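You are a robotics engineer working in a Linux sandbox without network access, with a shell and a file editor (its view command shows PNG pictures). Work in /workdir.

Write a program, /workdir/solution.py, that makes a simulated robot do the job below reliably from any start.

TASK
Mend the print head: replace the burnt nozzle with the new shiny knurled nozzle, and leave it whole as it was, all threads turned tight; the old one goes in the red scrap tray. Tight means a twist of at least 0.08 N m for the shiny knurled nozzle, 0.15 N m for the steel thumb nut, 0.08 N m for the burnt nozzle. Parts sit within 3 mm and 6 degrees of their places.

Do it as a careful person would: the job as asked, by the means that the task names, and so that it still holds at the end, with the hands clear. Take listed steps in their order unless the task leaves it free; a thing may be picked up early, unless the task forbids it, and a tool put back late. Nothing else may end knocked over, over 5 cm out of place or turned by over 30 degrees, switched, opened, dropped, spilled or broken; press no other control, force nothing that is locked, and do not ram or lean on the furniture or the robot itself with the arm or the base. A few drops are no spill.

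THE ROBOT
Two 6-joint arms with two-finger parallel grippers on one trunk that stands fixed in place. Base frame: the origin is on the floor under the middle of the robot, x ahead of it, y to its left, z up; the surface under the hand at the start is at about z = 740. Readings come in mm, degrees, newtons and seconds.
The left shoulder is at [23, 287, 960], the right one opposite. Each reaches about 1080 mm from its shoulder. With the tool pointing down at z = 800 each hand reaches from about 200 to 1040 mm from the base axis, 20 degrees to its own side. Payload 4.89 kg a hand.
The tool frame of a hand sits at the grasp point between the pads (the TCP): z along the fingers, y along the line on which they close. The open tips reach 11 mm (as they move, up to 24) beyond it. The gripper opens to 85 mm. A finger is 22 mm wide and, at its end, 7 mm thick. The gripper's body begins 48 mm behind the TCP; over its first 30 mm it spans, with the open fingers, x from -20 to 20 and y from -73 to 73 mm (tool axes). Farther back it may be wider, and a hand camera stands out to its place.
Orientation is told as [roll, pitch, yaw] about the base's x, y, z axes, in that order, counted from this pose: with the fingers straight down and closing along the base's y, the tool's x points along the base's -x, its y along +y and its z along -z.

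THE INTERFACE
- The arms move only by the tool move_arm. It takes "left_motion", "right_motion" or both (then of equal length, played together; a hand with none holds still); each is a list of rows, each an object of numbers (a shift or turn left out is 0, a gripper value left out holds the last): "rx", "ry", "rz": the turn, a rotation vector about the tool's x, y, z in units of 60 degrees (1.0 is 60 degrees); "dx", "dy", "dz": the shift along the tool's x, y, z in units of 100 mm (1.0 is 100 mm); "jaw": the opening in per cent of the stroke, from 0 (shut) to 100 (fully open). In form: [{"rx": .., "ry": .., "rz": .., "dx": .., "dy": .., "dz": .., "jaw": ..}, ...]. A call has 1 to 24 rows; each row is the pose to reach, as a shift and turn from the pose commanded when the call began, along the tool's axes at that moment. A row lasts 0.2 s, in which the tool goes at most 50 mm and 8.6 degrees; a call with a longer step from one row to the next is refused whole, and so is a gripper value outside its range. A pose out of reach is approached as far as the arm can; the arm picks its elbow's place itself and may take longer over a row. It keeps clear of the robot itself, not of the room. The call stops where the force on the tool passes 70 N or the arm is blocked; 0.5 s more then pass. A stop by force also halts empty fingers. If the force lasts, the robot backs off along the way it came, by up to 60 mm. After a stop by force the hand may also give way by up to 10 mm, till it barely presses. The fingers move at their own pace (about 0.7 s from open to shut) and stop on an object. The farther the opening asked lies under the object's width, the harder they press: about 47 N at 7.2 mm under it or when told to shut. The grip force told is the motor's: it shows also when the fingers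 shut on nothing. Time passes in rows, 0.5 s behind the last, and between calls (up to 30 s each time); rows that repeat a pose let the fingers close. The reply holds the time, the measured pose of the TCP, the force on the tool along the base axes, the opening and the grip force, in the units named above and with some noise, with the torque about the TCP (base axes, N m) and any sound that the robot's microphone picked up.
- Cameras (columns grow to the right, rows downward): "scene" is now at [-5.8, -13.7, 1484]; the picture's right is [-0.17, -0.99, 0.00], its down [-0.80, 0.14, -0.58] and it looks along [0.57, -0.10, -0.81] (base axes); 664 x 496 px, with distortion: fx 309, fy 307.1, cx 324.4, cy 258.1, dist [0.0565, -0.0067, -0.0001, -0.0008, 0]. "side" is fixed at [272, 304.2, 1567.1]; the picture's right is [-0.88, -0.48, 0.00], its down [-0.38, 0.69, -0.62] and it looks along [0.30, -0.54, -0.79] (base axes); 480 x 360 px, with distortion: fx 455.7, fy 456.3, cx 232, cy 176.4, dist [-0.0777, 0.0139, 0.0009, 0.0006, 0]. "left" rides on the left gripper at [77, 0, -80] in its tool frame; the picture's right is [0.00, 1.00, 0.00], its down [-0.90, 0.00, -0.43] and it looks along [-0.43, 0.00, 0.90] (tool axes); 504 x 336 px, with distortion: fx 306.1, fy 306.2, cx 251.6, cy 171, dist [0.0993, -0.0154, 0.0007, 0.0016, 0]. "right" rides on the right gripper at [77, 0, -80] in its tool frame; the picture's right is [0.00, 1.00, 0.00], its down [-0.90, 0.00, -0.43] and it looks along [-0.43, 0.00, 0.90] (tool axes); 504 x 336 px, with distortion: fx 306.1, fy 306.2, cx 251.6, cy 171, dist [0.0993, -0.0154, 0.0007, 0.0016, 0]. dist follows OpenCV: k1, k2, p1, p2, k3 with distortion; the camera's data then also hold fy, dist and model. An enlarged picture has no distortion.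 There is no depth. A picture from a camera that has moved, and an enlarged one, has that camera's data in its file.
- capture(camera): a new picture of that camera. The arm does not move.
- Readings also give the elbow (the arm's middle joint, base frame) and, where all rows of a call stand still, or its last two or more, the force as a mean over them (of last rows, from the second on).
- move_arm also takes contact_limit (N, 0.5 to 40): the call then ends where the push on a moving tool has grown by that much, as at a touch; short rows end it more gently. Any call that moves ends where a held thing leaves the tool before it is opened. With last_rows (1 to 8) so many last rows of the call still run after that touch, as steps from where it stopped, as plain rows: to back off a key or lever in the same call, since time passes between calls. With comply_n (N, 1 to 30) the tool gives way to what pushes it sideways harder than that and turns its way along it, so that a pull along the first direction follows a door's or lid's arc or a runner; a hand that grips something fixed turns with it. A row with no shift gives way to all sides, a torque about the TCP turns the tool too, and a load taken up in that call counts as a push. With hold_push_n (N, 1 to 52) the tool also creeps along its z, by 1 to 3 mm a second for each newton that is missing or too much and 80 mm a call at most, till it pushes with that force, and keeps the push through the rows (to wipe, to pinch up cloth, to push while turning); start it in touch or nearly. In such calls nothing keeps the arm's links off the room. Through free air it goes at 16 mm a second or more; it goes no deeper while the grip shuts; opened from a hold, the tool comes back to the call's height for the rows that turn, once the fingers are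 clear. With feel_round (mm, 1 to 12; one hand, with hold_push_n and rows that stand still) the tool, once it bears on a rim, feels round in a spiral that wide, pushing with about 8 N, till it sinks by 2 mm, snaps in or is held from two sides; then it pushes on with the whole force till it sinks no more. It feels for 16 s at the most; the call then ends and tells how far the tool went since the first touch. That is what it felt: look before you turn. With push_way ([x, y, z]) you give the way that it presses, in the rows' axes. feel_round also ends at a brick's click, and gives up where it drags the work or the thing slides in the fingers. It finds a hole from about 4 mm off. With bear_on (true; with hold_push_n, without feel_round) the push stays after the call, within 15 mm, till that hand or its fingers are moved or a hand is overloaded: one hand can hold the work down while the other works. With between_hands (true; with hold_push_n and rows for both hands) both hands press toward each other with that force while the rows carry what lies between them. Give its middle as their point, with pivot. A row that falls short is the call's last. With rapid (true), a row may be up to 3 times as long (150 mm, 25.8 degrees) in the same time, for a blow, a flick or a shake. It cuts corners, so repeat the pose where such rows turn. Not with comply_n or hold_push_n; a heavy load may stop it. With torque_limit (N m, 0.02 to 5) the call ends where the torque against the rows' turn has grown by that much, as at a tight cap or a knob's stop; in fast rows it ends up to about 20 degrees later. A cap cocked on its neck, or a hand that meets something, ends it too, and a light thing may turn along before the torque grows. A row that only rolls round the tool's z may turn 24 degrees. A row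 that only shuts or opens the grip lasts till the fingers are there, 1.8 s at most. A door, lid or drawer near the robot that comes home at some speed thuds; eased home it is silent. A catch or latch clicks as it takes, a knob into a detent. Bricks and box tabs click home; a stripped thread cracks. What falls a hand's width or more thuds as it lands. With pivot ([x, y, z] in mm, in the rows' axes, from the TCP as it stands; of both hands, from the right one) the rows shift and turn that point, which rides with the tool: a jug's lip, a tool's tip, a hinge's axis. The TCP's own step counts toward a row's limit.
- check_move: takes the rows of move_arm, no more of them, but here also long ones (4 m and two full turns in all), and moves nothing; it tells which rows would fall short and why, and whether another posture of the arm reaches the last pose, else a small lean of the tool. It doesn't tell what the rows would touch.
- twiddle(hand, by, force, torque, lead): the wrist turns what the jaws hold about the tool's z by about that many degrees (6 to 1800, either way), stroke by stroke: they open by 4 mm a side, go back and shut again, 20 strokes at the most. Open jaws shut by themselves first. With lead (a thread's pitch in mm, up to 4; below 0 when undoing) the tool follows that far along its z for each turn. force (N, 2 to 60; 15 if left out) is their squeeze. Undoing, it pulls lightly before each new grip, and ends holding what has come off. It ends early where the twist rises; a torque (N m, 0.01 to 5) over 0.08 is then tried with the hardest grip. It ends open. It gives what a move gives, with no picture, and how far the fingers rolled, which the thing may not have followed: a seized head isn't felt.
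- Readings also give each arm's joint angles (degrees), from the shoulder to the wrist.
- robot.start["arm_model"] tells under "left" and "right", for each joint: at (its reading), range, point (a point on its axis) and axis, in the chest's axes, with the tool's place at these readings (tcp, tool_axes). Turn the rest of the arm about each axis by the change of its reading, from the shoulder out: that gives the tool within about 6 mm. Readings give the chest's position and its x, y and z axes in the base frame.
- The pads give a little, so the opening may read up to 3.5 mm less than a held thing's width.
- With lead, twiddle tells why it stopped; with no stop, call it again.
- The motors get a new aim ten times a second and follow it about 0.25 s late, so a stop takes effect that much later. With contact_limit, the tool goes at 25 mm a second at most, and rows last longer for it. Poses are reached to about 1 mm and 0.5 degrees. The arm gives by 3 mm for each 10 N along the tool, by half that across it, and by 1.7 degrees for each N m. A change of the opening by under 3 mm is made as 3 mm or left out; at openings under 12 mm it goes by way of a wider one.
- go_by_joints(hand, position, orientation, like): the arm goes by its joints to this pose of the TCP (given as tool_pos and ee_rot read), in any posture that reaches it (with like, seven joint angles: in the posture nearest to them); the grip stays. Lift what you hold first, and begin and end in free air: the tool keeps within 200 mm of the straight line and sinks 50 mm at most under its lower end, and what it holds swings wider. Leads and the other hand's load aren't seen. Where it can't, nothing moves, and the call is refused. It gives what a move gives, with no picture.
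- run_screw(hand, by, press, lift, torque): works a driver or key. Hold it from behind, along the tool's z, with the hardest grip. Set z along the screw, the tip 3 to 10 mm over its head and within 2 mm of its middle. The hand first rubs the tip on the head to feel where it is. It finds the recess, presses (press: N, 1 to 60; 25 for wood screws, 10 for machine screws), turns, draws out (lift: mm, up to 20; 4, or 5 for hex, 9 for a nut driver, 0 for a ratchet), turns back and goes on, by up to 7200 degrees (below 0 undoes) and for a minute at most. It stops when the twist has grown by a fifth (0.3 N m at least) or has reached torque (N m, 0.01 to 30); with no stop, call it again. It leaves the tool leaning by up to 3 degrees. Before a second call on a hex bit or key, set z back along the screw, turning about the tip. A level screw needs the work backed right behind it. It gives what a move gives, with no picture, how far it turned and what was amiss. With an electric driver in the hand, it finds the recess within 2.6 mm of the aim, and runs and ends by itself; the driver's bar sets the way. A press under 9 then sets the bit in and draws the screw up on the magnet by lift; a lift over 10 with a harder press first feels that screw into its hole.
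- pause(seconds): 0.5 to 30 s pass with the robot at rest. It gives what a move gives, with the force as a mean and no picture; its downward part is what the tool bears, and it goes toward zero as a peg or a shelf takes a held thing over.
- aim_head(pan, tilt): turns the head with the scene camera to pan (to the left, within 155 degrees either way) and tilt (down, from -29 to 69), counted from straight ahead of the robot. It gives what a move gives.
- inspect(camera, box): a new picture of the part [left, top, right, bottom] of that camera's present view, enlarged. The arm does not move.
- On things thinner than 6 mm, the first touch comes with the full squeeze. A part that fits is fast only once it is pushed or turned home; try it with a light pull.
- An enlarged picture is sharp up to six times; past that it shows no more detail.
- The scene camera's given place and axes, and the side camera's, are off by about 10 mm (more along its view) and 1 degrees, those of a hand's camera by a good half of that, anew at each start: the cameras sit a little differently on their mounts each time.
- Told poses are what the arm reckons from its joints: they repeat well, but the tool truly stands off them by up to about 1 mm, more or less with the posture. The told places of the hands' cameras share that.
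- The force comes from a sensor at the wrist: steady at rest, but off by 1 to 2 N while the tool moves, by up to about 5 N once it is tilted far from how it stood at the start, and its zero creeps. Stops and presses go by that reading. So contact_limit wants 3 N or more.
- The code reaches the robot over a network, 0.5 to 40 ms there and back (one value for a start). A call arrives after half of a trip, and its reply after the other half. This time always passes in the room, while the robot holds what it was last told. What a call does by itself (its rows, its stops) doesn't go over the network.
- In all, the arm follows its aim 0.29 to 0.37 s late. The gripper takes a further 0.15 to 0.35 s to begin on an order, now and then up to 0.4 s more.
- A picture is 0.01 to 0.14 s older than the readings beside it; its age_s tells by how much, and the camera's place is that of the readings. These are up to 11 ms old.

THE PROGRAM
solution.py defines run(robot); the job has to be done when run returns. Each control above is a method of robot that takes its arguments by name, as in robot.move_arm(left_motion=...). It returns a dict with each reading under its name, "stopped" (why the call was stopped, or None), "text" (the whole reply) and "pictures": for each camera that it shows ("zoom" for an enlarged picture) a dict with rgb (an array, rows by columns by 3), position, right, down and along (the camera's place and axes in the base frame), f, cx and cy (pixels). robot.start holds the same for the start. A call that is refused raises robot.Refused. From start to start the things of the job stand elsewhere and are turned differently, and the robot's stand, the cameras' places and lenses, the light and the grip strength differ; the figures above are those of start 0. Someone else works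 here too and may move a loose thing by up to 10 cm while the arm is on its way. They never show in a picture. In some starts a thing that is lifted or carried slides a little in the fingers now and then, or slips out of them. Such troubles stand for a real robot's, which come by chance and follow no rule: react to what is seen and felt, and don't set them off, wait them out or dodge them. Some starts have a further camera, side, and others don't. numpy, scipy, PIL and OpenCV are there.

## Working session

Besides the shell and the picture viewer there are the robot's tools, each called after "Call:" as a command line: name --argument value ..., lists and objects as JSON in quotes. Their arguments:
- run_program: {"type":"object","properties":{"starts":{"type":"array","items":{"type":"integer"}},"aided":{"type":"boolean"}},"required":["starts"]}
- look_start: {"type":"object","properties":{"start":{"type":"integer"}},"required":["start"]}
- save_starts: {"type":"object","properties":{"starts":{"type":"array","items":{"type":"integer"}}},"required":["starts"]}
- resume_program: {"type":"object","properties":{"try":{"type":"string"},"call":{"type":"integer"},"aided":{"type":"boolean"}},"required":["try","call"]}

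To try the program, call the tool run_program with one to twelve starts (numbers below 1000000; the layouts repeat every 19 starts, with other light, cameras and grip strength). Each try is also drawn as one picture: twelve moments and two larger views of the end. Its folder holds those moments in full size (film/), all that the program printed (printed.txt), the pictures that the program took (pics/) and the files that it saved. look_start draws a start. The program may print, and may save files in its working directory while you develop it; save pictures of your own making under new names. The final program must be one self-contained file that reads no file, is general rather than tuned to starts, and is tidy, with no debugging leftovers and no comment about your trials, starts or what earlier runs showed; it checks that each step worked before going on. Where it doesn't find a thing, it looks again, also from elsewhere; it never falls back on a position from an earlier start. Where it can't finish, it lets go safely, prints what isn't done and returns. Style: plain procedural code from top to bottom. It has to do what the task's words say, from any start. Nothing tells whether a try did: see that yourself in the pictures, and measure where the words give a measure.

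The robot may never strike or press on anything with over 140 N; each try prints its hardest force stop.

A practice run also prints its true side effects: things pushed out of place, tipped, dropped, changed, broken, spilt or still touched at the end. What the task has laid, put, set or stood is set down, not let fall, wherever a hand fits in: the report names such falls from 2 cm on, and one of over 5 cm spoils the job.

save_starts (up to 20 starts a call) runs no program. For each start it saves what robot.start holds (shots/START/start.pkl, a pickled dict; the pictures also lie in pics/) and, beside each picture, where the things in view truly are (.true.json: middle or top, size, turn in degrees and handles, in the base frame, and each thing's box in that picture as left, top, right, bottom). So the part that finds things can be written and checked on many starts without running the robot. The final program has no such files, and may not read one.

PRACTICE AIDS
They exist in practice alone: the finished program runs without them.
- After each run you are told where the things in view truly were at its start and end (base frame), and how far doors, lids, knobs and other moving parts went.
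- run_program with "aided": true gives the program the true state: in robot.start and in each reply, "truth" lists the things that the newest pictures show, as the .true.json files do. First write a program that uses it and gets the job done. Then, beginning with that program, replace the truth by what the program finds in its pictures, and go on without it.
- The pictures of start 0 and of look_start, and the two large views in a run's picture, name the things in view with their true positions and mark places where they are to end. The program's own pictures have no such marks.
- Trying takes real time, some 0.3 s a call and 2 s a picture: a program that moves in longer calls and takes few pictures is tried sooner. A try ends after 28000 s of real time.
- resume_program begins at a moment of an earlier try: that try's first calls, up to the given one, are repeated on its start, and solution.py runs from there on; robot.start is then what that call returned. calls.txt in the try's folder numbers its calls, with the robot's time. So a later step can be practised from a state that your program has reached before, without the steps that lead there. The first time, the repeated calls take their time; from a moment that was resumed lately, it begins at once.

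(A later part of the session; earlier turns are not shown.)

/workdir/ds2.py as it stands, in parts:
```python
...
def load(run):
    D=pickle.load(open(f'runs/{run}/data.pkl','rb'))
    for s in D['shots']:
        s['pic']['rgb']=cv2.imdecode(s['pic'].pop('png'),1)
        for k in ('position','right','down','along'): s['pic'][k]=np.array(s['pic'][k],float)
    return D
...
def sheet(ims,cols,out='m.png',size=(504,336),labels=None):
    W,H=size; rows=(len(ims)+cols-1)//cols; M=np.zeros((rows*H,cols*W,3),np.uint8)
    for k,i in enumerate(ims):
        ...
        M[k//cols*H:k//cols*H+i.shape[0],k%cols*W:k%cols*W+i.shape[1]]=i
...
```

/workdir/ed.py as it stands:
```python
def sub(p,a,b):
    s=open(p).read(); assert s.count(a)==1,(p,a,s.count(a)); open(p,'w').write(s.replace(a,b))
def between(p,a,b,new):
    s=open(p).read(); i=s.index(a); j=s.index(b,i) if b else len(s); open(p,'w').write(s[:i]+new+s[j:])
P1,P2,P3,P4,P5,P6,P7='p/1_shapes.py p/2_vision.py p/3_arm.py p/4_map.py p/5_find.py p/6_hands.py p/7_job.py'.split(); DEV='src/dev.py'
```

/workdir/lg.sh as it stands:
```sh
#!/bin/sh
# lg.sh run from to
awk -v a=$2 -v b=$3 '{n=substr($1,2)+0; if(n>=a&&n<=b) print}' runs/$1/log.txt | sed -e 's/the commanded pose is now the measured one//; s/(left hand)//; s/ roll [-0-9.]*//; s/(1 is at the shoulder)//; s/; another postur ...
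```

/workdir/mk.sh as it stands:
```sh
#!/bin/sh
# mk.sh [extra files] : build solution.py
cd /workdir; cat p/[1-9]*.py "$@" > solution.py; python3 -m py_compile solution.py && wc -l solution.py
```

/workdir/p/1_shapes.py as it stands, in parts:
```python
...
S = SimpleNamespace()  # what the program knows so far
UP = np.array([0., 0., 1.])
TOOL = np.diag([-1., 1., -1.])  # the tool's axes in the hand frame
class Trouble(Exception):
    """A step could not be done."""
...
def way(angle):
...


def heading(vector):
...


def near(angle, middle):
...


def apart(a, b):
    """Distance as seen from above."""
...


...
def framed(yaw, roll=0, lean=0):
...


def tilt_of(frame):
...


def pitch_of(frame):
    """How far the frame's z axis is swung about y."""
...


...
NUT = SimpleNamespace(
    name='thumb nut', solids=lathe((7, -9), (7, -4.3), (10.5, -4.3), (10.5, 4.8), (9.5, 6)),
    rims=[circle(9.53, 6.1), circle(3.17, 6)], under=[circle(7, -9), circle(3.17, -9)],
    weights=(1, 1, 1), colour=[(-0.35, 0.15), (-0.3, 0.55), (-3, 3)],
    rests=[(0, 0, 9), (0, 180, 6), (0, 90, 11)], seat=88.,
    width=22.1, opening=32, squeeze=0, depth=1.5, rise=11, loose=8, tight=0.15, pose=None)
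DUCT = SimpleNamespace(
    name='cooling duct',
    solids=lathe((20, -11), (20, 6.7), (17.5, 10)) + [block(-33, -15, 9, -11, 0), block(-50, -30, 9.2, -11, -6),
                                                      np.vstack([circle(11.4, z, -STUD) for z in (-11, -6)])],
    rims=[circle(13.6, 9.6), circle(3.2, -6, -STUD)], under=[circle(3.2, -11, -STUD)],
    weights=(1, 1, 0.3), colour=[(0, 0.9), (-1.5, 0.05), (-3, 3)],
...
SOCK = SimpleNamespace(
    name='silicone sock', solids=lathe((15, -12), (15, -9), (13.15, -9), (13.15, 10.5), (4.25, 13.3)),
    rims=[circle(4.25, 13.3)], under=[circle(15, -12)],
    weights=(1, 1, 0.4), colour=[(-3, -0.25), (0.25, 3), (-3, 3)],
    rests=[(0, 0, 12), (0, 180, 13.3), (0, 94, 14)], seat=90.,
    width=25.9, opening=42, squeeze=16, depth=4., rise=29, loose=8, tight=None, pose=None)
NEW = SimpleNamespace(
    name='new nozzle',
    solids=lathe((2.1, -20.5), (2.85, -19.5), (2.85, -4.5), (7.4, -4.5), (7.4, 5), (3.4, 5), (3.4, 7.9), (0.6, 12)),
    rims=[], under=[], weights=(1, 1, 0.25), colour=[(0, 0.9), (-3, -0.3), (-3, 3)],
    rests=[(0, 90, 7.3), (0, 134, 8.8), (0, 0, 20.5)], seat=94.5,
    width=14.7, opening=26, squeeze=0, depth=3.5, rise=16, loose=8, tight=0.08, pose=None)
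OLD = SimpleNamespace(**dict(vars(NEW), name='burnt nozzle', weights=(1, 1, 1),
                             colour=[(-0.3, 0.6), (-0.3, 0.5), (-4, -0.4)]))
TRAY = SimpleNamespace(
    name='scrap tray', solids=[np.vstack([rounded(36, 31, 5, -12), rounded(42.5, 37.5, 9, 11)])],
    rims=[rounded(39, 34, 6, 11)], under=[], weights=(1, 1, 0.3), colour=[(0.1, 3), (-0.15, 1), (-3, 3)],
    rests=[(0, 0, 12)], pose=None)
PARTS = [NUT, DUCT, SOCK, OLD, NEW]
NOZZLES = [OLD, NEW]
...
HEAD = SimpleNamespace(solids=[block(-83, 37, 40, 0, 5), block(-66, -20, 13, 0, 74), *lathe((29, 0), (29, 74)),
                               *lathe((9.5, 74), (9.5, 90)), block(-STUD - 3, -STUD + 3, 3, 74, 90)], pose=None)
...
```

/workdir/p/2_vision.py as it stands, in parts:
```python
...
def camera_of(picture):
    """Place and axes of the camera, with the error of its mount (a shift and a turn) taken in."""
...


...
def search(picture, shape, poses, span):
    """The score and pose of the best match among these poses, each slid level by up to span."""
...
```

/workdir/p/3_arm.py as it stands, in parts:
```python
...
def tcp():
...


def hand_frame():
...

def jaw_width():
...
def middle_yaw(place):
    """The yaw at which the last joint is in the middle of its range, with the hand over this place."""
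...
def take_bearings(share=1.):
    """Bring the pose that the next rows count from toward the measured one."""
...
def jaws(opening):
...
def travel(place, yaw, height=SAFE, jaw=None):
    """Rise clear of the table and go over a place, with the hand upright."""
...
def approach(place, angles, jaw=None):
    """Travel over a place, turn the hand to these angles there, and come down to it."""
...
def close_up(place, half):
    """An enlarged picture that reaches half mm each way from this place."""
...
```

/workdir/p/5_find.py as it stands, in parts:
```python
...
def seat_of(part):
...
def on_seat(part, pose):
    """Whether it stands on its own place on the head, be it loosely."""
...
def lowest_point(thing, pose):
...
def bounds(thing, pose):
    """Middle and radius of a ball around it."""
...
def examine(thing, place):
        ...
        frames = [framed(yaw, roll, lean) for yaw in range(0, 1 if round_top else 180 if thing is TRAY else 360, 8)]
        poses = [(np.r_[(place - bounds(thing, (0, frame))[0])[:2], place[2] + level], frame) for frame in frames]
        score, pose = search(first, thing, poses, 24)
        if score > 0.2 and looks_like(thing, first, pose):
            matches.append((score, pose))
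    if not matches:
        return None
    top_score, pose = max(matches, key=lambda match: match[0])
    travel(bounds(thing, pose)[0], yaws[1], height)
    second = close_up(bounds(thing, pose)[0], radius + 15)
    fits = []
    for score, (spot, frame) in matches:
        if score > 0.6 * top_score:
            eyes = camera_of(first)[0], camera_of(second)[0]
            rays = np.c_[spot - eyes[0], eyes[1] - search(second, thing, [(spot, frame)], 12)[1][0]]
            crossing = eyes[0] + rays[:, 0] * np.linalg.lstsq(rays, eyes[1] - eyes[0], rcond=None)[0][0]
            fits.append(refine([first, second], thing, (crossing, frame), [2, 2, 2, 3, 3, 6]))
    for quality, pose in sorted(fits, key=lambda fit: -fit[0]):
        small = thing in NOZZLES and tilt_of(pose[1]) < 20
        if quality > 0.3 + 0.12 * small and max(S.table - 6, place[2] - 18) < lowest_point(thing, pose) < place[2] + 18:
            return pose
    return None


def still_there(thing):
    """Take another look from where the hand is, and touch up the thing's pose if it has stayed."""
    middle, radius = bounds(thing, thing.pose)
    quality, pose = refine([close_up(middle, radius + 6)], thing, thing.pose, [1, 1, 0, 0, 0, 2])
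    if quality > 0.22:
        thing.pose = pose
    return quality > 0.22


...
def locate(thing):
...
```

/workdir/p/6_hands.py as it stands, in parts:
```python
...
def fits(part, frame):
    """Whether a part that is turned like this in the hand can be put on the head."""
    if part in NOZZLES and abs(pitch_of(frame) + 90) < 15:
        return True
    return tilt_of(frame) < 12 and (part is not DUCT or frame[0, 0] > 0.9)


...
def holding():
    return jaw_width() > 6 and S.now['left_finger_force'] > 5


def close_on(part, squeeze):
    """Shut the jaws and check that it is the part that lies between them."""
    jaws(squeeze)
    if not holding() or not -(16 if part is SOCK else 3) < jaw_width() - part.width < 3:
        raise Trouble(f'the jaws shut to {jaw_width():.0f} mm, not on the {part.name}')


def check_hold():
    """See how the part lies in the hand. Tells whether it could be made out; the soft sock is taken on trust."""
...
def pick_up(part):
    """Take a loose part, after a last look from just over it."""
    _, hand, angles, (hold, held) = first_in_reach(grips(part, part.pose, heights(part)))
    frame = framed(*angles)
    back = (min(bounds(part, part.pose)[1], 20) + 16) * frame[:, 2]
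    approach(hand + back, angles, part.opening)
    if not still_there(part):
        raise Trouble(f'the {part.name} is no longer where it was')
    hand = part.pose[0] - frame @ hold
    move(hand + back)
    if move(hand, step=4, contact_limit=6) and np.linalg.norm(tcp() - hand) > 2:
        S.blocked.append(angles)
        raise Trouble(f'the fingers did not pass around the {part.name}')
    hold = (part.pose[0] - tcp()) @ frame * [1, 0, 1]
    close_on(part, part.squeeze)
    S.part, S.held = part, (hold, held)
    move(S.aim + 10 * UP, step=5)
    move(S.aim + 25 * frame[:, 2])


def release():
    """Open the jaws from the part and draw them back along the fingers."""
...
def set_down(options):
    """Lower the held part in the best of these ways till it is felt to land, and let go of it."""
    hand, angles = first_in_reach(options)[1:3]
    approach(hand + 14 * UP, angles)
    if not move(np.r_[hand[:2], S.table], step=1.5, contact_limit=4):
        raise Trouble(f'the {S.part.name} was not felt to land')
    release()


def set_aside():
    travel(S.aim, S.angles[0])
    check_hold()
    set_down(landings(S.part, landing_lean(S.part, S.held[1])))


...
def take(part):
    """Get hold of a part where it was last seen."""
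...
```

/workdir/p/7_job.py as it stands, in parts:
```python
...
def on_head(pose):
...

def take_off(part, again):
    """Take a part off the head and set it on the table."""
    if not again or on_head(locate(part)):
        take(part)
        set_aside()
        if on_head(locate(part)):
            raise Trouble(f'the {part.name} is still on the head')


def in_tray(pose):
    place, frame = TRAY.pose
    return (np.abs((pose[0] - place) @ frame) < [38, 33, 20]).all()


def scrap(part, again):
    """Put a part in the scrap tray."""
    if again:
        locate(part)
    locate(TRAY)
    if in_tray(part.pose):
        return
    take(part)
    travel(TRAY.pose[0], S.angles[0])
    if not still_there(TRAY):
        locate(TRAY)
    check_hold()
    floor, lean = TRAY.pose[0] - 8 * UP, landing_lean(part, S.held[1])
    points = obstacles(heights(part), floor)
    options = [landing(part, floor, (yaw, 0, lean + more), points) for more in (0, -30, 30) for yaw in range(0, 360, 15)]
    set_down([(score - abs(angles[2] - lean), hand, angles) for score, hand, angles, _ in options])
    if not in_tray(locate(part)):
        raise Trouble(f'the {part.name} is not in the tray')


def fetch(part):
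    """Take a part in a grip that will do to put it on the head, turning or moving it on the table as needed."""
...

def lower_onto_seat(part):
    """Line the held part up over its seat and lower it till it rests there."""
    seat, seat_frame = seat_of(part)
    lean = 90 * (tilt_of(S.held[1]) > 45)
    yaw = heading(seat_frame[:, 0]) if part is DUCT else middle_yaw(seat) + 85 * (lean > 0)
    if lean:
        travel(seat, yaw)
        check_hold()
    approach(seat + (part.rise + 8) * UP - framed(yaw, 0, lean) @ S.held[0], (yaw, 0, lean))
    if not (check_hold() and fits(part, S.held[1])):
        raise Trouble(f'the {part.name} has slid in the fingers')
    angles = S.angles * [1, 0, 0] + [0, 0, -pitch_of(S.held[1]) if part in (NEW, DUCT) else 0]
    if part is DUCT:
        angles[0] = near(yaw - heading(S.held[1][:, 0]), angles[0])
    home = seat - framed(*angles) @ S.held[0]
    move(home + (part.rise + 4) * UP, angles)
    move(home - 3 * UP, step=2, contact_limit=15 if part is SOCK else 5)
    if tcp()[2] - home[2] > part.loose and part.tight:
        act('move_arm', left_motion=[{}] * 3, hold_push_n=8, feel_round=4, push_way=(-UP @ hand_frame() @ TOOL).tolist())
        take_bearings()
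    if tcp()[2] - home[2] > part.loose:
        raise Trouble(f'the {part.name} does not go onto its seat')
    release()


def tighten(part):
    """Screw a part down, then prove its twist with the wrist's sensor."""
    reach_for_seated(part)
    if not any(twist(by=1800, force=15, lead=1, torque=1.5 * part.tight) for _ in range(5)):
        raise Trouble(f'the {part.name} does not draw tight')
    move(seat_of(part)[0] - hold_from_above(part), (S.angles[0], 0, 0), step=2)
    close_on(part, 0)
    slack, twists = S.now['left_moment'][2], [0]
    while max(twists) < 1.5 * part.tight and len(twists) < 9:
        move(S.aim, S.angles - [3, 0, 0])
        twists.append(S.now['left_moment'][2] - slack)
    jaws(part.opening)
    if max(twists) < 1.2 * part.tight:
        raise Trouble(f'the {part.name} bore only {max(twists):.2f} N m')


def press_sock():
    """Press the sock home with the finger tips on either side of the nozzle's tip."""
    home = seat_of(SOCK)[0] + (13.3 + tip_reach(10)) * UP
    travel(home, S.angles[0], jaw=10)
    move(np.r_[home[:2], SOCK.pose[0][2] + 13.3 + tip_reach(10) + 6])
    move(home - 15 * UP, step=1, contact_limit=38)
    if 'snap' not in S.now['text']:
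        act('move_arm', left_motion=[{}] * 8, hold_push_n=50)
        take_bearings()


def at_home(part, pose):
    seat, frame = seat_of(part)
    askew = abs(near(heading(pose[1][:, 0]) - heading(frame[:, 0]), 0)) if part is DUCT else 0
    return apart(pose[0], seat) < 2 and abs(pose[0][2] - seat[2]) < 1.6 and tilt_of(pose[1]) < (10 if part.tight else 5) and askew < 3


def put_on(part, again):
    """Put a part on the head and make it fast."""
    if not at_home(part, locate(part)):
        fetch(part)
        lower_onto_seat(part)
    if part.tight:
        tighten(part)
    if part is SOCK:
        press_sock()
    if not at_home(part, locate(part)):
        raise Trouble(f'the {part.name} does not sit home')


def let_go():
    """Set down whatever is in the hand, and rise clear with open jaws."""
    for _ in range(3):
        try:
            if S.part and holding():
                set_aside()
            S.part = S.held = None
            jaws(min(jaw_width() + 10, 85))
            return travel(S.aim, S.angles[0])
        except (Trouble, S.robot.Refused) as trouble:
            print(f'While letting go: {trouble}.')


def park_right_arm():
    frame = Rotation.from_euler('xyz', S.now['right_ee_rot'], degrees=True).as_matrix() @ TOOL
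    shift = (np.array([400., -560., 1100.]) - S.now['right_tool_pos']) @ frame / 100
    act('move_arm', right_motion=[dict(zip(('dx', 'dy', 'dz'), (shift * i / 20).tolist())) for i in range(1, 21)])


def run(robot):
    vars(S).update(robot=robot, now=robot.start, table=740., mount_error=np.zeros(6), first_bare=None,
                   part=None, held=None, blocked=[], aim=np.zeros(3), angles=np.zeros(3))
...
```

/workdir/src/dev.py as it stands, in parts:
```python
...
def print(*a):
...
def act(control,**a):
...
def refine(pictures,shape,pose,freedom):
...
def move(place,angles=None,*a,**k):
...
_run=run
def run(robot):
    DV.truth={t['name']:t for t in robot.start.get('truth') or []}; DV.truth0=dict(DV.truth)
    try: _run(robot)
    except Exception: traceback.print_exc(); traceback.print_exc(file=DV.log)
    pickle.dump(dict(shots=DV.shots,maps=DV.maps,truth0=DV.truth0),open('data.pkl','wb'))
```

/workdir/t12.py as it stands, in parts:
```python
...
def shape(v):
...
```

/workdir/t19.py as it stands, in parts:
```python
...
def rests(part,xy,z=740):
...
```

```bash
cd /workdir && cp -r p p_bak23 && cat > e1.py <<'EOF'
from ed import *
sub(P1,"opening=42, squeeze=16,","opening=42, squeeze=14,")
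# examine: the duct's tab is searched again around the ring that was found
between(P5,"    travel(bounds(thing, pose)[0], yaws[1], height)\n","def still_there",'''    travel(bounds(thing, pose)[0], yaws[1], height)
    second = close_up(pose[0], np.linalg.norm(np.vstack(thing.solids), axis=1).max() + 12)
    fits = []
    for score, (spot, frame) in matches:
        if score > 0.6 * top_score:
            poses = [(spot, framed(yaw) @ frame) for yaw in range(0, 360 if thing is DUCT else 1, 4)]
            other, frame = search(second, thing, poses, 12)[1]
            eyes = camera_of(first)[0], camera_of(second)[0]
            rays = np.c_[spot - eyes[0], eyes[1] - other]
            crossing = eyes[0] + rays[:, 0] * np.linalg.lstsq(rays, eyes[1] - eyes[0], rcond=None)[0][0]
            fits.append(refine([first, second], thing, (crossing, frame), [2, 2, 2, 3, 3, 6]))
    for quality, pose in sorted(fits, key=lambda fit: -fit[0]):
        easily_mistaken = thing in NOZZLES and tilt_of(pose[1]) < 20 and not on_seat(thing, pose)
        resting = max(S.table - 6, place[2] - 9) < lowest_point(thing, pose) < place[2] + 18
        if resting and quality > (0.42 if easily_mistaken else 0.3):
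            return pose
    return None


''')
sub(P6,"""    if part in NOZZLES and abs(pitch_of(frame) + 90) < 15:
        return True
""","""    if part in NOZZLES and abs(pitch_of(frame) + 90) < 15:
        return abs(frame[1, 2]) < 0.1
""")
sub(P6,"S.now['left_finger_force'] > 5","S.now['left_finger_force'] > 2.5")
sub(P6,"< jaw_width() - part.width < 3:","< jaw_width() - part.width < 4:")
sub(P6,"""    close_on(part, part.squeeze)
    S.part, S.held = part, (hold, held)
""","""    close_on(part, part.squeeze)
    still_askew = jaw_width() > part.width + 1.2
    S.part, S.held = part, (hold, frame.T @ part.pose[1] if still_askew else held)
""")
sub(P6,"""    approach(hand + 14 * UP, angles)
""","""    approach(hand + 35 * UP, angles)
""")
between(P7,"def take_off","def in_tray",'''def take_off(part):
    """Take a part off the head and set it on the table."""
    if not S.failures or on_head(locate(part)):
        take(part)
        set_aside()
        if on_head(locate(part)):
            raise Trouble(f'the {part.name} is still on the head')


''')
sub(P7,'''def scrap(part, again):
    """Put a part in the scrap tray."""
    if again:
''','''def scrap(part):
    """Put a part in the scrap tray, unless it is seen to lie there."""
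    if S.failures or not on_head(part.pose):
''')
between(P7,"def lower_onto_seat","def tighten",'''def lower_onto_seat(part):
    """Line the held part up over its seat, lower it till it rests there and let go of it."""
    seat, seat_frame = seat_of(part)
    lean = 90 * (tilt_of(S.held[1]) > 45)
    yaw = heading(seat_frame[:, 0]) if part is DUCT else middle_yaw(seat) + 85 * (lean > 0)
    if lean:
        travel(seat, yaw)
        check_hold()
    approach(seat + (part.rise + 8) * UP - framed(yaw, 0, lean) @ S.held[0], (yaw, 0, lean))
    for nudge in (0, 1, -1):
        if not (check_hold() and fits(part, S.held[1])):
            raise Trouble(f'the {part.name} has slid in the fingers')
        angles = S.angles * [1, 0, 0] + [0, 0, -pitch_of(S.held[1]) if part in (NEW, DUCT) else 0]
        if part is DUCT:
            angles[0] = near(yaw + nudge - heading(S.held[1][:, 0]), angles[0])
        home = seat - framed(*angles) @ S.held[0]
        move(home + (part.rise + 4) * UP, angles)
        move(home - 3 * UP, step=2, contact_limit=15 if part is SOCK else 5)
        if tcp()[2] - home[2] > part.loose and part.tight:
            down = (-UP @ hand_frame() @ TOOL).tolist()
            act('move_arm', left_motion=[{}] * 3, hold_push_n=8, feel_round=4, push_way=down)
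            take_bearings()
        if tcp()[2] - home[2] <= part.loose:
            return release()
        move(home + (part.rise + 8) * UP, step=5)
    raise Trouble(f'the {part.name} does not go onto its seat')


''')
sub(P7,"""        act('move_arm', left_motion=[{}] * 8, hold_push_n=50)
        take_bearings()
""","""        act('move_arm', left_motion=[{}] * 8, hold_push_n=50)
        take_bearings()
    move(home + 20 * UP, jaw=20)
""")
between(P7,"def at_home","def park_right_arm",'''def at_home(part, pose):
    seat, frame = seat_of(part)
    aligned = part is not DUCT or abs(near(heading(pose[1][:, 0]) - heading(frame[:, 0]), 0)) < 3
    upright = tilt_of(pose[1]) < (10 if part.tight else 5)
    return aligned and upright and apart(pose[0], seat) < 2 and abs(pose[0][2] - seat[2]) < 1.6


def put_on(part):
    """Put a part on the head and make it fast."""
    if not at_home(part, locate(part)):
        fetch(part)
        lower_onto_seat(part)
    if part.tight:
        tighten(part)
    if part is SOCK:
        press_sock()
    part.pose = seat_of(part)
    if not at_home(part, locate(part)):
        raise Trouble(f'the {part.name} does not sit home')


def fallen_pose(part):
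    """Where a part that has slipped out most likely is: back on its seat, or on the table under the hand."""
    place = tcp() + hand_frame() @ S.held[0]
    if apart(place, seat_of(part)[0]) < 10:
        return seat_of(part)
    roll, lean, level = part.rests[0]
    return np.r_[place[:2], S.table + level], framed(0, roll, lean)


def let_go():
    """Set down whatever is in the hand, and rise clear with open jaws. Tells whether that worked."""
    for _ in range(4):
        try:
            if S.part and holding():
                set_aside()
            elif S.part:
                S.part.pose = fallen_pose(S.part)
                S.part = S.held = None
            jaws(min(jaw_width() + 10, 85))
            travel(S.aim, S.angles[0])
            return True
        except (Trouble, S.robot.Refused) as trouble:
            print(f'While letting go: {trouble}.')
    return False


''')
between(P7,"def run(robot)",None,'''def get_ready(robot):
    """Forget all, note how the hand's camera is mounted, and put the right arm out of the way."""
    vars(S).update(robot=robot, now=robot.start, table=740., mount_error=np.zeros(6), first_bare=None,
                   part=None, held=None, blocked=[], failures=0, aim=np.zeros(3), angles=np.zeros(3))
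    for thing in PARTS + [TRAY, HEAD]:
        thing.pose = None
    take_bearings()
    S.camera = act('capture', camera='left')['pictures']['left']
    S.mount = {key: np.array(S.camera[key]) @ hand_frame() for key in ('right', 'down', 'along')}
    S.mount['position'] = (S.camera['position'] - tcp()) @ hand_frame()
    park_right_arm()


def run(robot):
    get_ready(robot)
    steps = [('find and measure the head', measure_head),
             ('take off the thumb nut', take_off, NUT),
             ('take off the cooling duct', take_off, DUCT),
             ('take off the silicone sock', take_off, SOCK),
             ('put the burnt nozzle in the scrap tray', scrap, OLD),
             ('screw in the new nozzle', put_on, NEW),
             ('press on the silicone sock', put_on, SOCK),
             ('put on the cooling duct', put_on, DUCT),
             ('screw on the thumb nut', put_on, NUT),
             ('see that the burnt nozzle lies in the scrap tray', scrap, OLD)]
    while steps and S.failures < 8:
        words, step, *part = steps[0]
        try:
            step(*part)
        except (Trouble, robot.Refused) as trouble:
            print(f'Could not {words}: {trouble}.')
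            S.failures += 1
            if not let_go():
                break
        else:
            print(f'Done: {words}.')
            steps, S.failures, S.blocked = steps[1:], 0, []
    let_go()
    if steps:
        print('Not done: ' + '; '.join(words for words, *_ in steps) + '.')
''')
sub(P7,"            travel(S.aim, S.angles[0])\n            return True","            travel(S.aim, S.angles[0], 220)\n            return True")
EOF
python3 e1.py && ./mk.sh src/dev.py
```

```text
1291 solution.py
```

Call:
run_program --starts '[20,23,24,25,27,28,29,30]' --aided true

```text
start 20: the program ran to its end; ended at 1121 s after 305 calls; force stops 0; side effects: none; picture: runs/024_start20/film.png
truly, at the start (base frame, mm): cooling duct middle [615.0, 90.0, 824.0], turned -90.0 degrees; shiny knurled nozzle middle [489.0, 79.0, 747.0], turned 51.0 degrees; silicone sock middle [615.0, 113.0, 831.0], turned -90.0 degrees; steel thumb nut middle [615.0, 59.0, 826.0], turned -90.0 degrees; burnt nozzle middle [615.0, 113.0, 831.0], turned -90.0 degrees; red scrap tray top [495.0, 180.0, 744.0], turned -90.0 degrees; sun gear middle [542.0, -130.0, 776.0], turned -90.0 degrees; planet gear middle [473.0, -95.0, 751.0], turned -90.0 degrees; planet gear middle [473.0, -170.0, 751.0], turned -79.0 degrees; ring gear middle [660.0, -140.0, 746.0], turned -90.0 degrees; nozzle stand middle [500.0, 5.0, 752.0], turned -90.0 degrees; hand crank middle [540.0, -227.0, 757.0], turned -94.0 degrees; planet gear middle [473.0, -245.0, 751.0], turned -68.0 degrees; gearbox base middle [655.0, -326.0, 769.0], turned -90.0 degrees; scrap tray middle [495.0, 180.0, 752.0], turned -90.0 degrees; shaft cap middle [540.0, -400.0, 747.0], turned 90.0 degrees
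truly, at the end (base frame, mm): cooling duct middle [615.0, 90.0, 824.0], turned -90.0 degrees; shiny knurled nozzle middle [615.0, 113.0, 831.0], turned 70.0 degrees; silicone sock middle [615.0, 113.0, 831.0], turned -91.0 degrees; steel thumb nut middle [615.0, 59.0, 826.0], turned -122.0 degrees; burnt nozzle middle [496.0, 179.0, 760.0], turned 75.0 degrees; red scrap tray top [495.0, 180.0, 744.0], turned -90.0 degrees; scrap tray middle [495.0, 180.0, 752.0], turned -90.0 degrees; nozzle stand middle [500.0, 5.0, 752.0], turned -90.0 degrees; planet gear middle [473.0, -95.0, 751.0], turned -90.0 degrees; skate bearing middle [470.0, -483.0, 755.0], turned -90.0 degrees; bearing stand middle [470.0, -510.0, 748.0], turned -90.0 degrees; sun gear middle [542.0, -130.0, 776.0], turned -90.0 degrees; skate bearing middle [470.0, -429.0, 755.0], turned -90.0 degrees; brass thumb nut middle [545.0, -525.0, 748.0], turned 90.0 degrees; brass thumb nut middle [545.0, -465.0, 748.0], turned 90.0 degrees; planet gear middle [473.0, -170.0, 751.0], turned -79.0 degrees

start 23: the program ran to its end; ended at 1142 s after 303 calls; force stops 0; side effects: none; picture: runs/024_start23/film.png
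truly, at the start (base frame, mm): cooling duct middle [615.0, 41.0, 824.0], turned -90.0 degrees; shiny knurled nozzle middle [621.0, -63.0, 747.0], turned -143.0 degrees; silicone sock middle [615.0, 63.0, 831.0], turned -90.0 degrees; steel thumb nut middle [615.0, 9.0, 826.0], turned -90.0 degrees; burnt nozzle middle [615.0, 63.0, 831.0], turned -90.0 degrees; red scrap tray top [513.0, 79.0, 744.0], turned 113.0 degrees; sun gear middle [542.0, -180.0, 776.0], turned -90.0 degrees; ring gear middle [660.0, -190.0, 746.0], turned -90.0 degrees; hand crank middle [541.0, -277.0, 757.0], turned -94.0 degrees; planet gear middle [473.0, -145.0, 751.0], turned -90.0 degrees; planet gear middle [473.0, -220.0, 751.0], turned -79.0 degrees; nozzle stand middle [500.0, -45.0, 752.0], turned -90.0 degrees; planet gear middle [473.0, -295.0, 751.0], turned -68.0 degrees; gearbox base middle [655.0, -376.0, 769.0], turned -90.0 degrees; print head leaflet middle [897.0, -25.0, 873.0], turned -88.0 degrees; scrap tray middle [513.0, 79.0, 752.0], turned 113.0 degrees
truly, at the end (base frame, mm): cooling duct middle [615.0, 41.0, 824.0], turned -89.0 degrees; shiny knurled nozzle middle [615.0, 63.0, 831.0], turned 64.0 degrees; silicone sock middle [615.0, 63.0, 831.0], turned -154.0 degrees; steel thumb nut middle [615.0, 9.0, 826.0], turned -142.0 degrees; burnt nozzle middle [514.0, 80.0, 761.0], turned 52.0 degrees; red scrap tray top [513.0, 79.0, 744.0], turned 113.0 degrees; scrap tray middle [513.0, 79.0, 752.0], turned 113.0 degrees; nozzle stand middle [500.0, -45.0, 752.0], turned -90.0 degrees; planet gear middle [473.0, -145.0, 751.0], turned -90.0 degrees; sun gear middle [542.0, -180.0, 776.0], turned -90.0 degrees; skate bearing middle [470.0, -533.0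, 755.0], turned -90.0 degrees; skate bearing middle [470.0, -479.0, 755.0], turned -90.0 degrees; bearing stand middle [470.0, -560.0, 748.0], turned -90.0 degrees; planet gear middle [473.0, -220.0, 751.0], turned -79.0 degrees; ring gear middle [660.0, -190.0, 746.0], turned -90.0 degrees; brass thumb nut middle [545.0, -575.0, 748.0], turned 90.0 degrees

start 24: the program ran to its end; ended at 1296 s after 431 calls; force stops 0; side effects: none; picture: runs/024_start24/film.png
truly, at the start (base frame, mm): cooling duct middle [515.0, 141.0, 824.0], turned -90.0 degrees; shiny knurled nozzle middle [645.0, 116.0, 747.0], turned -91.0 degrees; silicone sock middle [515.0, 163.0, 831.0], turned -90.0 degrees; steel thumb nut middle [515.0, 109.0, 826.0], turned -90.0 degrees; burnt nozzle middle [515.0, 163.0, 831.0], turned -90.0 degrees; red scrap tray top [424.0, 208.0, 744.0], turned -15.0 degrees; sun gear middle [442.0, -80.0, 776.0], turned -90.0 degrees; ring gear middle [560.0, -90.0, 746.0], turned -90.0 degrees; hand crank middle [440.0, -177.0, 757.0], turned -94.0 degrees; print head leaflet middle [776.0, 78.0, 873.0], turned -91.0 degrees; planet gear middle [373.0, -120.0, 751.0], turned -79.0 degrees; planet gear middle [373.0, -45.0, 751.0], turned -90.0 degrees; gearbox base middle [555.0, -276.0, 769.0], turned -90.0 degrees; planet gear middle [373.0, -195.0, 751.0], turned -68.0 degrees; nozzle stand middle [400.0, 55.0, 752.0], turned -90.0 degrees
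truly, at the end (base frame, mm): cooling duct middle [515.0, 140.0, 824.0], turned -90.0 degrees; shiny knurled nozzle middle [515.0, 163.0, 831.0], turned -48.0 degrees; silicone sock middle [515.0, 163.0, 831.0], turned -180.0 degrees; steel thumb nut middle [515.0, 109.0, 826.0], turned 172.0 degrees; burnt nozzle middle [425.0, 209.0, 760.0], turned 27.0 degrees; red scrap tray top [424.0, 208.0, 744.0], turned -15.0 degrees; scrap tray middle [424.0, 208.0, 752.0], turned -15.0 degrees; nozzle stand middle [400.0, 55.0, 752.0], turned -90.0 degrees; planet gear middle [373.0, -45.0, 751.0], turned -90.0 degrees; sun gear middle [442.0, -80.0, 776.0], turned -90.0 degrees; brass thumb nut middle [445.0, -475.0, 748.0], turned 90.0 degrees; skate bearing middle [370.0, -433.0, 755.0], turned -90.0 degrees; bearing stand middle [370.0, -460.0, 748.0], turned -90.0 degrees; brass thumb nut middle [445.0, -415.0, 748.0], turned 90.0 degrees; print head leaflet middle [776.0, 78.0, 873.0], turned -91.0 degrees; ring gear middle [560.0, -90.0, 746.0], turned -90.0 degrees
[310] Could not screw on the thumb nut: the thumb nut is no longer where it was.
[339] Could not screw on the thumb nut: stopped in row 4 (left hand): the held thing left the tool; the commanded pose is now the measured one.

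start 25: the program ran to its end; ended at 1132 s after 329 calls; force stops 0; side effects: none; picture: runs/024_start25/film.png
truly, at the start (base frame, mm): cooling duct middle [515.0, 141.0, 824.0], turned -90.0 degrees; shiny knurled nozzle middle [370.0, 107.0, 747.0], turned 146.0 degrees; silicone sock middle [515.0, 163.0, 831.0], turned -90.0 degrees; steel thumb nut middle [515.0, 109.0, 826.0], turned -90.0 degrees; burnt nozzle middle [515.0, 163.0, 831.0], turned -90.0 degrees; red scrap tray top [395.0, 230.0, 744.0], turned -90.0 degrees; sun gear middle [442.0, -80.0, 776.0], turned -90.0 degrees; ring gear middle [560.0, -90.0, 746.0], turned -90.0 degrees; hand crank middle [440.0, -177.0, 757.0], turned -94.0 degrees; planet gear middle [373.0, -120.0, 751.0], turned -79.0 degrees; planet gear middle [373.0, -45.0, 751.0], turned -90.0 degrees; gearbox base middle [555.0, -276.0, 769.0], turned -90.0 degrees; planet gear middle [373.0, -195.0, 751.0], turned -68.0 degrees; print head leaflet middle [801.0, 83.0, 873.0], turned -93.0 degrees; nozzle stand middle [400.0, 55.0, 752.0], turned -90.0 degrees
truly, at the end (base frame, mm): cooling duct middle [515.0, 141.0, 824.0], turned -90.0 degrees; shiny knurled nozzle middle [515.0, 163.0, 831.0], turned 99.0 degrees; silicone sock middle [515.0, 163.0, 831.0], turned 141.0 degrees; steel thumb nut middle [515.0, 109.0, 826.0], turned -158.0 degrees; burnt nozzle middle [395.0, 231.0, 761.0], turned 59.0 degrees; red scrap tray top [395.0, 230.0, 744.0], turned -90.0 degrees; scrap tray middle [395.0, 230.0, 752.0], turned -90.0 degrees; nozzle stand middle [400.0, 55.0, 752.0], turned -90.0 degrees; planet gear middle [373.0, -45.0, 751.0], turned -90.0 degrees; brass thumb nut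 middle [445.0, -475.0, 748.0], turned 90.0 degrees; sun gear middle [442.0, -80.0, 776.0], turned -90.0 degrees; skate bearing middle [370.0, -433.0, 755.0], turned -90.0 degrees; bearing stand middle [370.0, -460.0, 748.0], turned -90.0 degrees; brass thumb nut middle [445.0, -415.0, 748.0], turned 90.0 degrees; skate bearing middle [370.0, -379.0, 755.0], turned -90.0 degrees; three-armed cover middle [559.0, -477.0, 751.0], turned -82.0 degrees

start 27: the program ran to its end; ended at 1327 s after 397 calls; force stops 0; side effects: none; picture: runs/024_start27/film.png
truly, at the start (base frame, mm): cooling duct middle [565.0, 90.0, 824.0], turned -90.0 degrees; shiny knurled nozzle middle [637.0, 8.0, 747.0], turned 108.0 degrees; silicone sock middle [565.0, 113.0, 831.0], turned -90.0 degrees; steel thumb nut middle [565.0, 59.0, 826.0], turned -90.0 degrees; burnt nozzle middle [565.0, 113.0, 831.0], turned -90.0 degrees; red scrap tray top [476.0, 119.0, 744.0], turned 174.0 degrees; sun gear middle [492.0, -130.0, 776.0], turned -90.0 degrees; ring gear middle [610.0, -140.0, 746.0], turned -90.0 degrees; hand crank middle [490.0, -227.0, 757.0], turned -94.0 degrees; planet gear middle [423.0, -170.0, 751.0], turned -79.0 degrees; planet gear middle [423.0, -95.0, 751.0], turned -90.0 degrees; planet gear middle [423.0, -245.0, 751.0], turned -68.0 degrees; nozzle stand middle [450.0, 5.0, 752.0], turned -90.0 degrees; gearbox base middle [605.0, -326.0, 769.0], turned -90.0 degrees; print head leaflet middle [827.0, 25.0, 873.0], turned -88.0 degrees; shaft cap middle [490.0, -400.0, 747.0], turned 90.0 degrees
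truly, at the end (base frame, mm): cooling duct middle [565.0, 90.0, 824.0], turned -91.0 degrees; shiny knurled nozzle middle [565.0, 113.0, 831.0], turned 74.0 degrees; silicone sock middle [565.0, 113.0, 831.0], turned 177.0 degrees; steel thumb nut middle [565.0, 59.0, 826.0], turned -66.0 degrees; burnt nozzle middle [478.0, 119.0, 761.0], turned -60.0 degrees; red scrap tray top [476.0, 119.0, 744.0], turned 174.0 degrees; scrap tray middle [476.0, 119.0, 752.0], turned 174.0 degrees; nozzle stand middle [450.0, 5.0, 752.0], turned -90.0 degrees; planet gear middle [423.0, -95.0, 751.0], turned -90.0 degrees; sun gear middle [492.0, -130.0, 776.0], turned -90.0 degrees; skate bearing middle [420.0, -483.0, 755.0], turned -90.0 degrees; bearing stand middle [420.0, -510.0, 748.0], turned -90.0 degrees; ring gear middle [610.0, -140.0, 746.0], turned -90.0 degrees; planet gear middle [423.0, -170.0, 751.0], turned -79.0 degrees; brass thumb nut middle [495.0, -525.0, 748.0], turned 90.0 degrees; skate bearing middle [420.0, -429.0, 755.0], turned -90.0 degrees
[275] Could not screw on the thumb nut: stopped in row 2 (left hand): the held thing left the tool; the commanded pose is now the measured one.

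start 28: the program ran to its end; ended at 1123 s after 305 calls; force stops 0; side effects: none; picture: runs/024_start28/film.png
truly, at the start (base frame, mm): cooling duct middle [465.0, 40.0, 824.0], turned -90.0 degrees; shiny knurled nozzle middle [408.0, -47.0, 747.0], turned -177.0 degrees; silicone sock middle [465.0, 63.0, 831.0], turned -90.0 degrees; steel thumb nut middle [465.0, 9.0, 826.0], turned -90.0 degrees; red scrap tray top [341.0, 75.0, 744.0], turned -90.0 degrees; ring gear middle [510.0, -190.0, 746.0], turned -90.0 degrees; sun gear middle [392.0, -180.0, 776.0], turned -90.0 degrees; hand crank middle [390.0, -277.0, 757.0], turned -94.0 degrees; gearbox base middle [505.0, -376.0, 769.0], turned -90.0 degrees; planet gear middle [323.0, -220.0, 751.0], turned -79.0 degrees; planet gear middle [323.0, -295.0, 751.0], turned -68.0 degrees; planet gear middle [323.0, -145.0, 751.0], turned -90.0 degrees; print head leaflet middle [730.0, -24.0, 873.0], turned -86.0 degrees; nozzle stand middle [350.0, -45.0, 752.0], turned -90.0 degrees; gearbox leaflet middle [729.0, -465.0, 873.0], turned -90.0 degrees; shaft cap middle [390.0, -450.0, 747.0], turned 90.0 degrees
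truly, at the end (base frame, mm): cooling duct middle [465.0, 40.0, 824.0], turned -90.0 degrees; shiny knurled nozzle middle [465.0, 63.0, 831.0], turned 65.0 degrees; silicone sock middle [465.0, 63.0, 831.0], turned -105.0 degrees; steel thumb nut middle [465.0, 9.0, 826.0], turned 113.0 degrees; burnt nozzle middle [341.0, 74.0, 761.0], turned 136.0 degrees; red scrap tray top [341.0, 75.0, 744.0], turned -90.0 degrees; scrap tray middle [341.0, 75.0, 752.0], turned -90.0 degrees; nozzle stand middle [350.0, -45.0, 752.0], turned -90.0 degrees; planet gear middle [323.0, -145.0, 751.0], turned -90.0 degrees; sun gear middle [392.0, -180.0, 776.0], turned -90.0 degrees; brass thumb nut middle [395.0, -575.0, 748.0], turned 90.0 degrees; brass thumb nut middle [395.0, -515.0, 748.0], turned 90.0 degrees; skate bearing middle [320.0, -533.0, 755.0], turned -90.0 degrees; planet gear middle [323.0, -220.0, 751.0], turned -79.0 degrees; skate bearing middle [320.0, -479.0, 755.0], turned -90.0 degrees; three-armed cover middle [509.0, -577.0, 751.0], turned -82.0 degrees

start 29: the program ran to its end; ended at 1369 s after 428 calls; force stops 0; side effects: none; picture: runs/024_start29/film.png
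truly, at the start (base frame, mm): cooling duct middle [665.0, 90.0, 824.0], turned -90.0 degrees; shiny knurled nozzle middle [616.0, 206.0, 747.0], turned -2.0 degrees; silicone sock middle [665.0, 113.0, 831.0], turned -90.0 degrees; steel thumb nut middle [665.0, 59.0, 826.0], turned -90.0 degrees; burnt nozzle middle [665.0, 113.0, 831.0], turned -90.0 degrees; red scrap tray top [532.0, 123.0, 744.0], turned 75.0 degrees; sun gear middle [592.0, -130.0, 776.0], turned -90.0 degrees; planet gear middle [523.0, -170.0, 751.0], turned -79.0 degrees; planet gear middle [523.0, -95.0, 751.0], turned -90.0 degrees; planet gear middle [523.0, -245.0, 751.0], turned -68.0 degrees; hand crank middle [590.0, -227.0, 757.0], turned -94.0 degrees; scrap tray middle [532.0, 123.0, 752.0], turned 75.0 degrees; nozzle stand middle [550.0, 5.0, 752.0], turned -90.0 degrees; ring gear middle [710.0, -140.0, 746.0], turned -90.0 degrees; gearbox base middle [705.0, -326.0, 769.0], turned -90.0 degrees; shaft cap middle [590.0, -400.0, 747.0], turned 90.0 degrees
truly, at the end (base frame, mm): cooling duct middle [665.0, 90.0, 824.0], turned -90.0 degrees; shiny knurled nozzle middle [665.0, 113.0, 831.0], turned 131.0 degrees; silicone sock middle [665.0, 113.0, 831.0], turned -133.0 degrees; steel thumb nut middle [665.0, 59.0, 826.0], turned -138.0 degrees; burnt nozzle middle [533.0, 123.0, 761.0], turned 103.0 degrees; red scrap tray top [532.0, 123.0, 744.0], turned 75.0 degrees; scrap tray middle [532.0, 123.0, 752.0], turned 75.0 degrees; nozzle stand middle [550.0, 5.0, 752.0], turned -90.0 degrees; planet gear middle [523.0, -95.0, 751.0], turned -90.0 degrees; sun gear middle [592.0, -130.0, 776.0], turned -90.0 degrees; planet gear middle [523.0, -170.0, 751.0], turned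 -79.0 degrees; skate bearing middle [520.0, -483.0, 755.0], turned -90.0 degrees; bearing stand middle [520.0, -510.0, 748.0], turned -90.0 degrees; ring gear middle [710.0, -140.0, 746.0], turned -90.0 degrees; skate bearing middle [520.0, -429.0, 755.0], turned -90.0 degrees; brass thumb nut middle [595.0, -525.0, 748.0], turned 90.0 degrees
[14] Could not find and measure the head: the pictures of the head do not agree.
[29] Could not find and measure the head: the pictures of the head do not agree.
[44] Could not find and measure the head: the pictures of the head do not agree.
[296] Could not press on the silicone sock: the silicone sock is no longer where it was.

start 30: the program ran to its end; ended at 213 s after 123 calls; force stops 0; side effects: none; picture: runs/024_start30/film.png
truly, at the start (base frame, mm): cooling duct middle [665.0, -9.0, 824.0], turned -90.0 degrees; shiny knurled nozzle middle [750.0, -39.0, 747.0], turned -145.0 degrees; silicone sock middle [665.0, 13.0, 831.0], turned -90.0 degrees; steel thumb nut middle [665.0, -41.0, 826.0], turned -90.0 degrees; burnt nozzle middle [665.0, 13.0, 831.0], turned -90.0 degrees; red scrap tray top [549.0, 6.0, 744.0], turned -139.0 degrees; sun gear middle [592.0, -230.0, 776.0], turned -90.0 degrees; hand crank middle [591.0, -327.0, 757.0], turned -94.0 degrees; planet gear middle [523.0, -270.0, 751.0], turned -79.0 degrees; planet gear middle [523.0, -345.0, 751.0], turned -68.0 degrees; planet gear middle [523.0, -195.0, 751.0], turned -90.0 degrees; ring gear middle [710.0, -240.0, 746.0], turned -90.0 degrees; scrap tray middle [549.0, 6.0, 752.0], turned -139.0 degrees; gearbox base middle [705.0, -426.0, 769.0], turned -90.0 degrees; shaft cap middle [590.0, -500.0,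 747.0], turned 90.0 degrees; nozzle stand middle [550.0, -95.0, 752.0], turned -90.0 degrees
truly, at the end (base frame, mm): cooling duct middle [665.0, -9.0, 824.0], turned -90.0 degrees; shiny knurled nozzle middle [750.0, -39.0, 747.0], turned -145.0 degrees; silicone sock middle [665.0, 13.0, 831.0], turned -90.0 degrees; steel thumb nut middle [665.0, -41.0, 826.0], turned -90.0 degrees; burnt nozzle middle [665.0, 13.0, 831.0], turned -90.0 degrees; red scrap tray top [549.0, 6.0, 744.0], turned -139.0 degrees; scrap tray middle [549.0, 6.0, 752.0], turned -139.0 degrees; nozzle stand middle [550.0, -95.0, 752.0], turned -90.0 degrees; print head leaflet middle [913.0, -68.0, 873.0], turned -86.0 degrees; sun gear middle [592.0, -230.0, 776.0], turned -90.0 degrees; planet gear middle [523.0, -195.0, 751.0], turned -90.0 degrees; ring gear middle [710.0, -240.0, 746.0], turned -90.0 degrees; skate bearing middle [520.0, -583.0, 755.0], turned -90.0 degrees; skate bearing middle [520.0, -529.0, 755.0], turned -90.0 degrees; planet gear middle [523.0, -270.0, 751.0], turned -79.0 degrees; bearing stand middle [520.0, -610.0, 748.0], turned -90.0 degrees
[14] Could not find and measure the head: the pictures of the head do not agree.
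[29] Could not find and measure the head: the pictures of the head do not agree.
[44] Could not find and measure the head: the pictures of the head do not agree.
[59] Could not find and measure the head: the pictures of the head do not agree.
[74] Could not find and measure the head: the pictures of the head do not agree.
[89] Could not find and measure the head: the pictures of the head do not agree.
[104] Could not find and measure the head: the pictures of the head do not agree.
[119] Could not find and measure the head: the pictures of the head do not agree.
[123] Not done: find and measure the head; take off the thumb nut; take off the cooling duct; take off the silicone sock; put the burnt nozzle in the scrap tray; screw in the new nozzle; press on the silicone sock; put on the cooling duct; screw on the thumb nut; see that the burnt nozzle lies in the scrap tray.
```

```bash
cd /workdir && ./lg.sh 024_start30 0 46 200; echo; ./lg.sh 024_start29 0 85 200; grep -h calibrate runs/024_start2[0-8]/log.txt | awk 'NR%3==0' | cut -c1-160
```

```text
[6 7] find_head ('[0. 0. 0.] tilt 0.0 az 0 yaw 90.0', array([669.1 , 27.15, 740. ]), 'q[]')
[14 24] >>> Could not find and measure the head: the pictures of the head do not agree.
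[20 29] find_head ('[0. 0. 0.] tilt 0.0 az 0 yaw 90.0', array([666.59, -0.62, 740. ]), 'q[]')
[29 49] >>> Could not find and measure the head: the pictures of the head do not agree.
[35 54] find_head ('[0. 0. 0.] tilt 0.0 az 0 yaw 90.0', array([665.06, -2.28, 740. ]), 'q[]')
[44 75] >>> Could not find and measure the head: the pictures of the head do not agree.

[6 7] find_head ('[0. 0. 0.] tilt 0.0 az 0 yaw 90.0', array([662.01, 128.02, 740. ]), 'q[]')
[14 23] >>> Could not find and measure the head: the pictures of the head do not agree.
[20 28] find_head ('[0. 0. 0.] tilt 0.0 az 0 yaw 90.0', array([674.63, 102.55, 740. ]), 'q[]')
[29 49] >>> Could not find and measure the head: the pictures of the head do not agree.
[35 54] find_head ('[0. 0. 0.] tilt 0.0 az 0 yaw 90.0', array([674.27, 101.97, 740. ]), 'q[]')
[44 75] >>> Could not find and measure the head: the pictures of the head do not agree.
[50 80] find_head ('[0. 0. 0.] tilt 0.0 az 0 yaw 90.0', array([673.52, 101.57, 740. ]), 'q[]')
[59 101] calibrate (array([-11.24, 2.12, 13.15, -1.24, 0.39, 0.39]), array([665.35, 112.87, 740. ]), np.float64(90.26))
[75 124] calibrate (array([-11.25, -1.98, 13.68, -0.37, 0.52, 0.13]), array([665.08, 113.18, 740. ]), np.float64(90.0))
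[79 133] move_arm stopped in row 14 : touch F [-0.1, -0.8, 1.4] M -0.01 w 0.0 z 858.2
[79 133] calibrate (array([-11.25, -1.76, 13.23, -0.37, 0.52, 0.13]), array([665.09, 113.18, 740.5 ]), np.float64(90.0))
[34 55] calibrate (array([ 0.72,  1.32,  3.46,  0.28, -0.13, -0.65]), array([615.19, 113.06, 740.3 ]), np.float64(89.98))
[34 56] calibrate (array([ -1.29,  -0.02, -10.95,  -0.23,   0.8 ,   0.86]), array([615.04,  63.02, 740.3 ]), np.float64(90.1))
[34 55] calibrate (array([-2.37, -2.77, -2.64, -0.18,  0.09, -0.06]), array([514.87, 162.82, 740.3 ]), np.float64(90.08))
[34 54] calibrate (array([-0.17, -0.95,  6.22, -0.15, -0.34, -0.35]), array([515.09, 163.3 , 740.5 ]), np.float64(90.04))
[34 55] calibrate (array([-3.15,  3.35, -0.23,  0.12,  0.34, -0.16]), array([564.91, 112.57, 740.2 ]), np.float64(90.07))
[35 55] calibrate (array([  0.14,  -0.46, -13.06,   0.  ,  -0.29,  -0.34]), array([464.99,  62.87, 740.2 ]), np.float64(89.99))
```

```bash
cd /workdir && cat > t30.py <<'EOF'
from ds2 import *
ims=[];lab=[]
for run in ('024_start30','024_start29'):
    D=load(run)
    sh=[s for s in D['shots'] if s['call']<=14 and s['pic']['rgb'].shape[1]!=504 or 6<=s['call']<=14]
    for s in sh[-4:]:
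        ims.append(s['pic']['rgb']); lab.append('%s %d %s'%(run,s['call'],s['pic']['rgb'].shape))
sheet(ims,4,size=(450,300),labels=lab)
EOF
timeout 100 python3 t30.py
```

```text
(no output)
```

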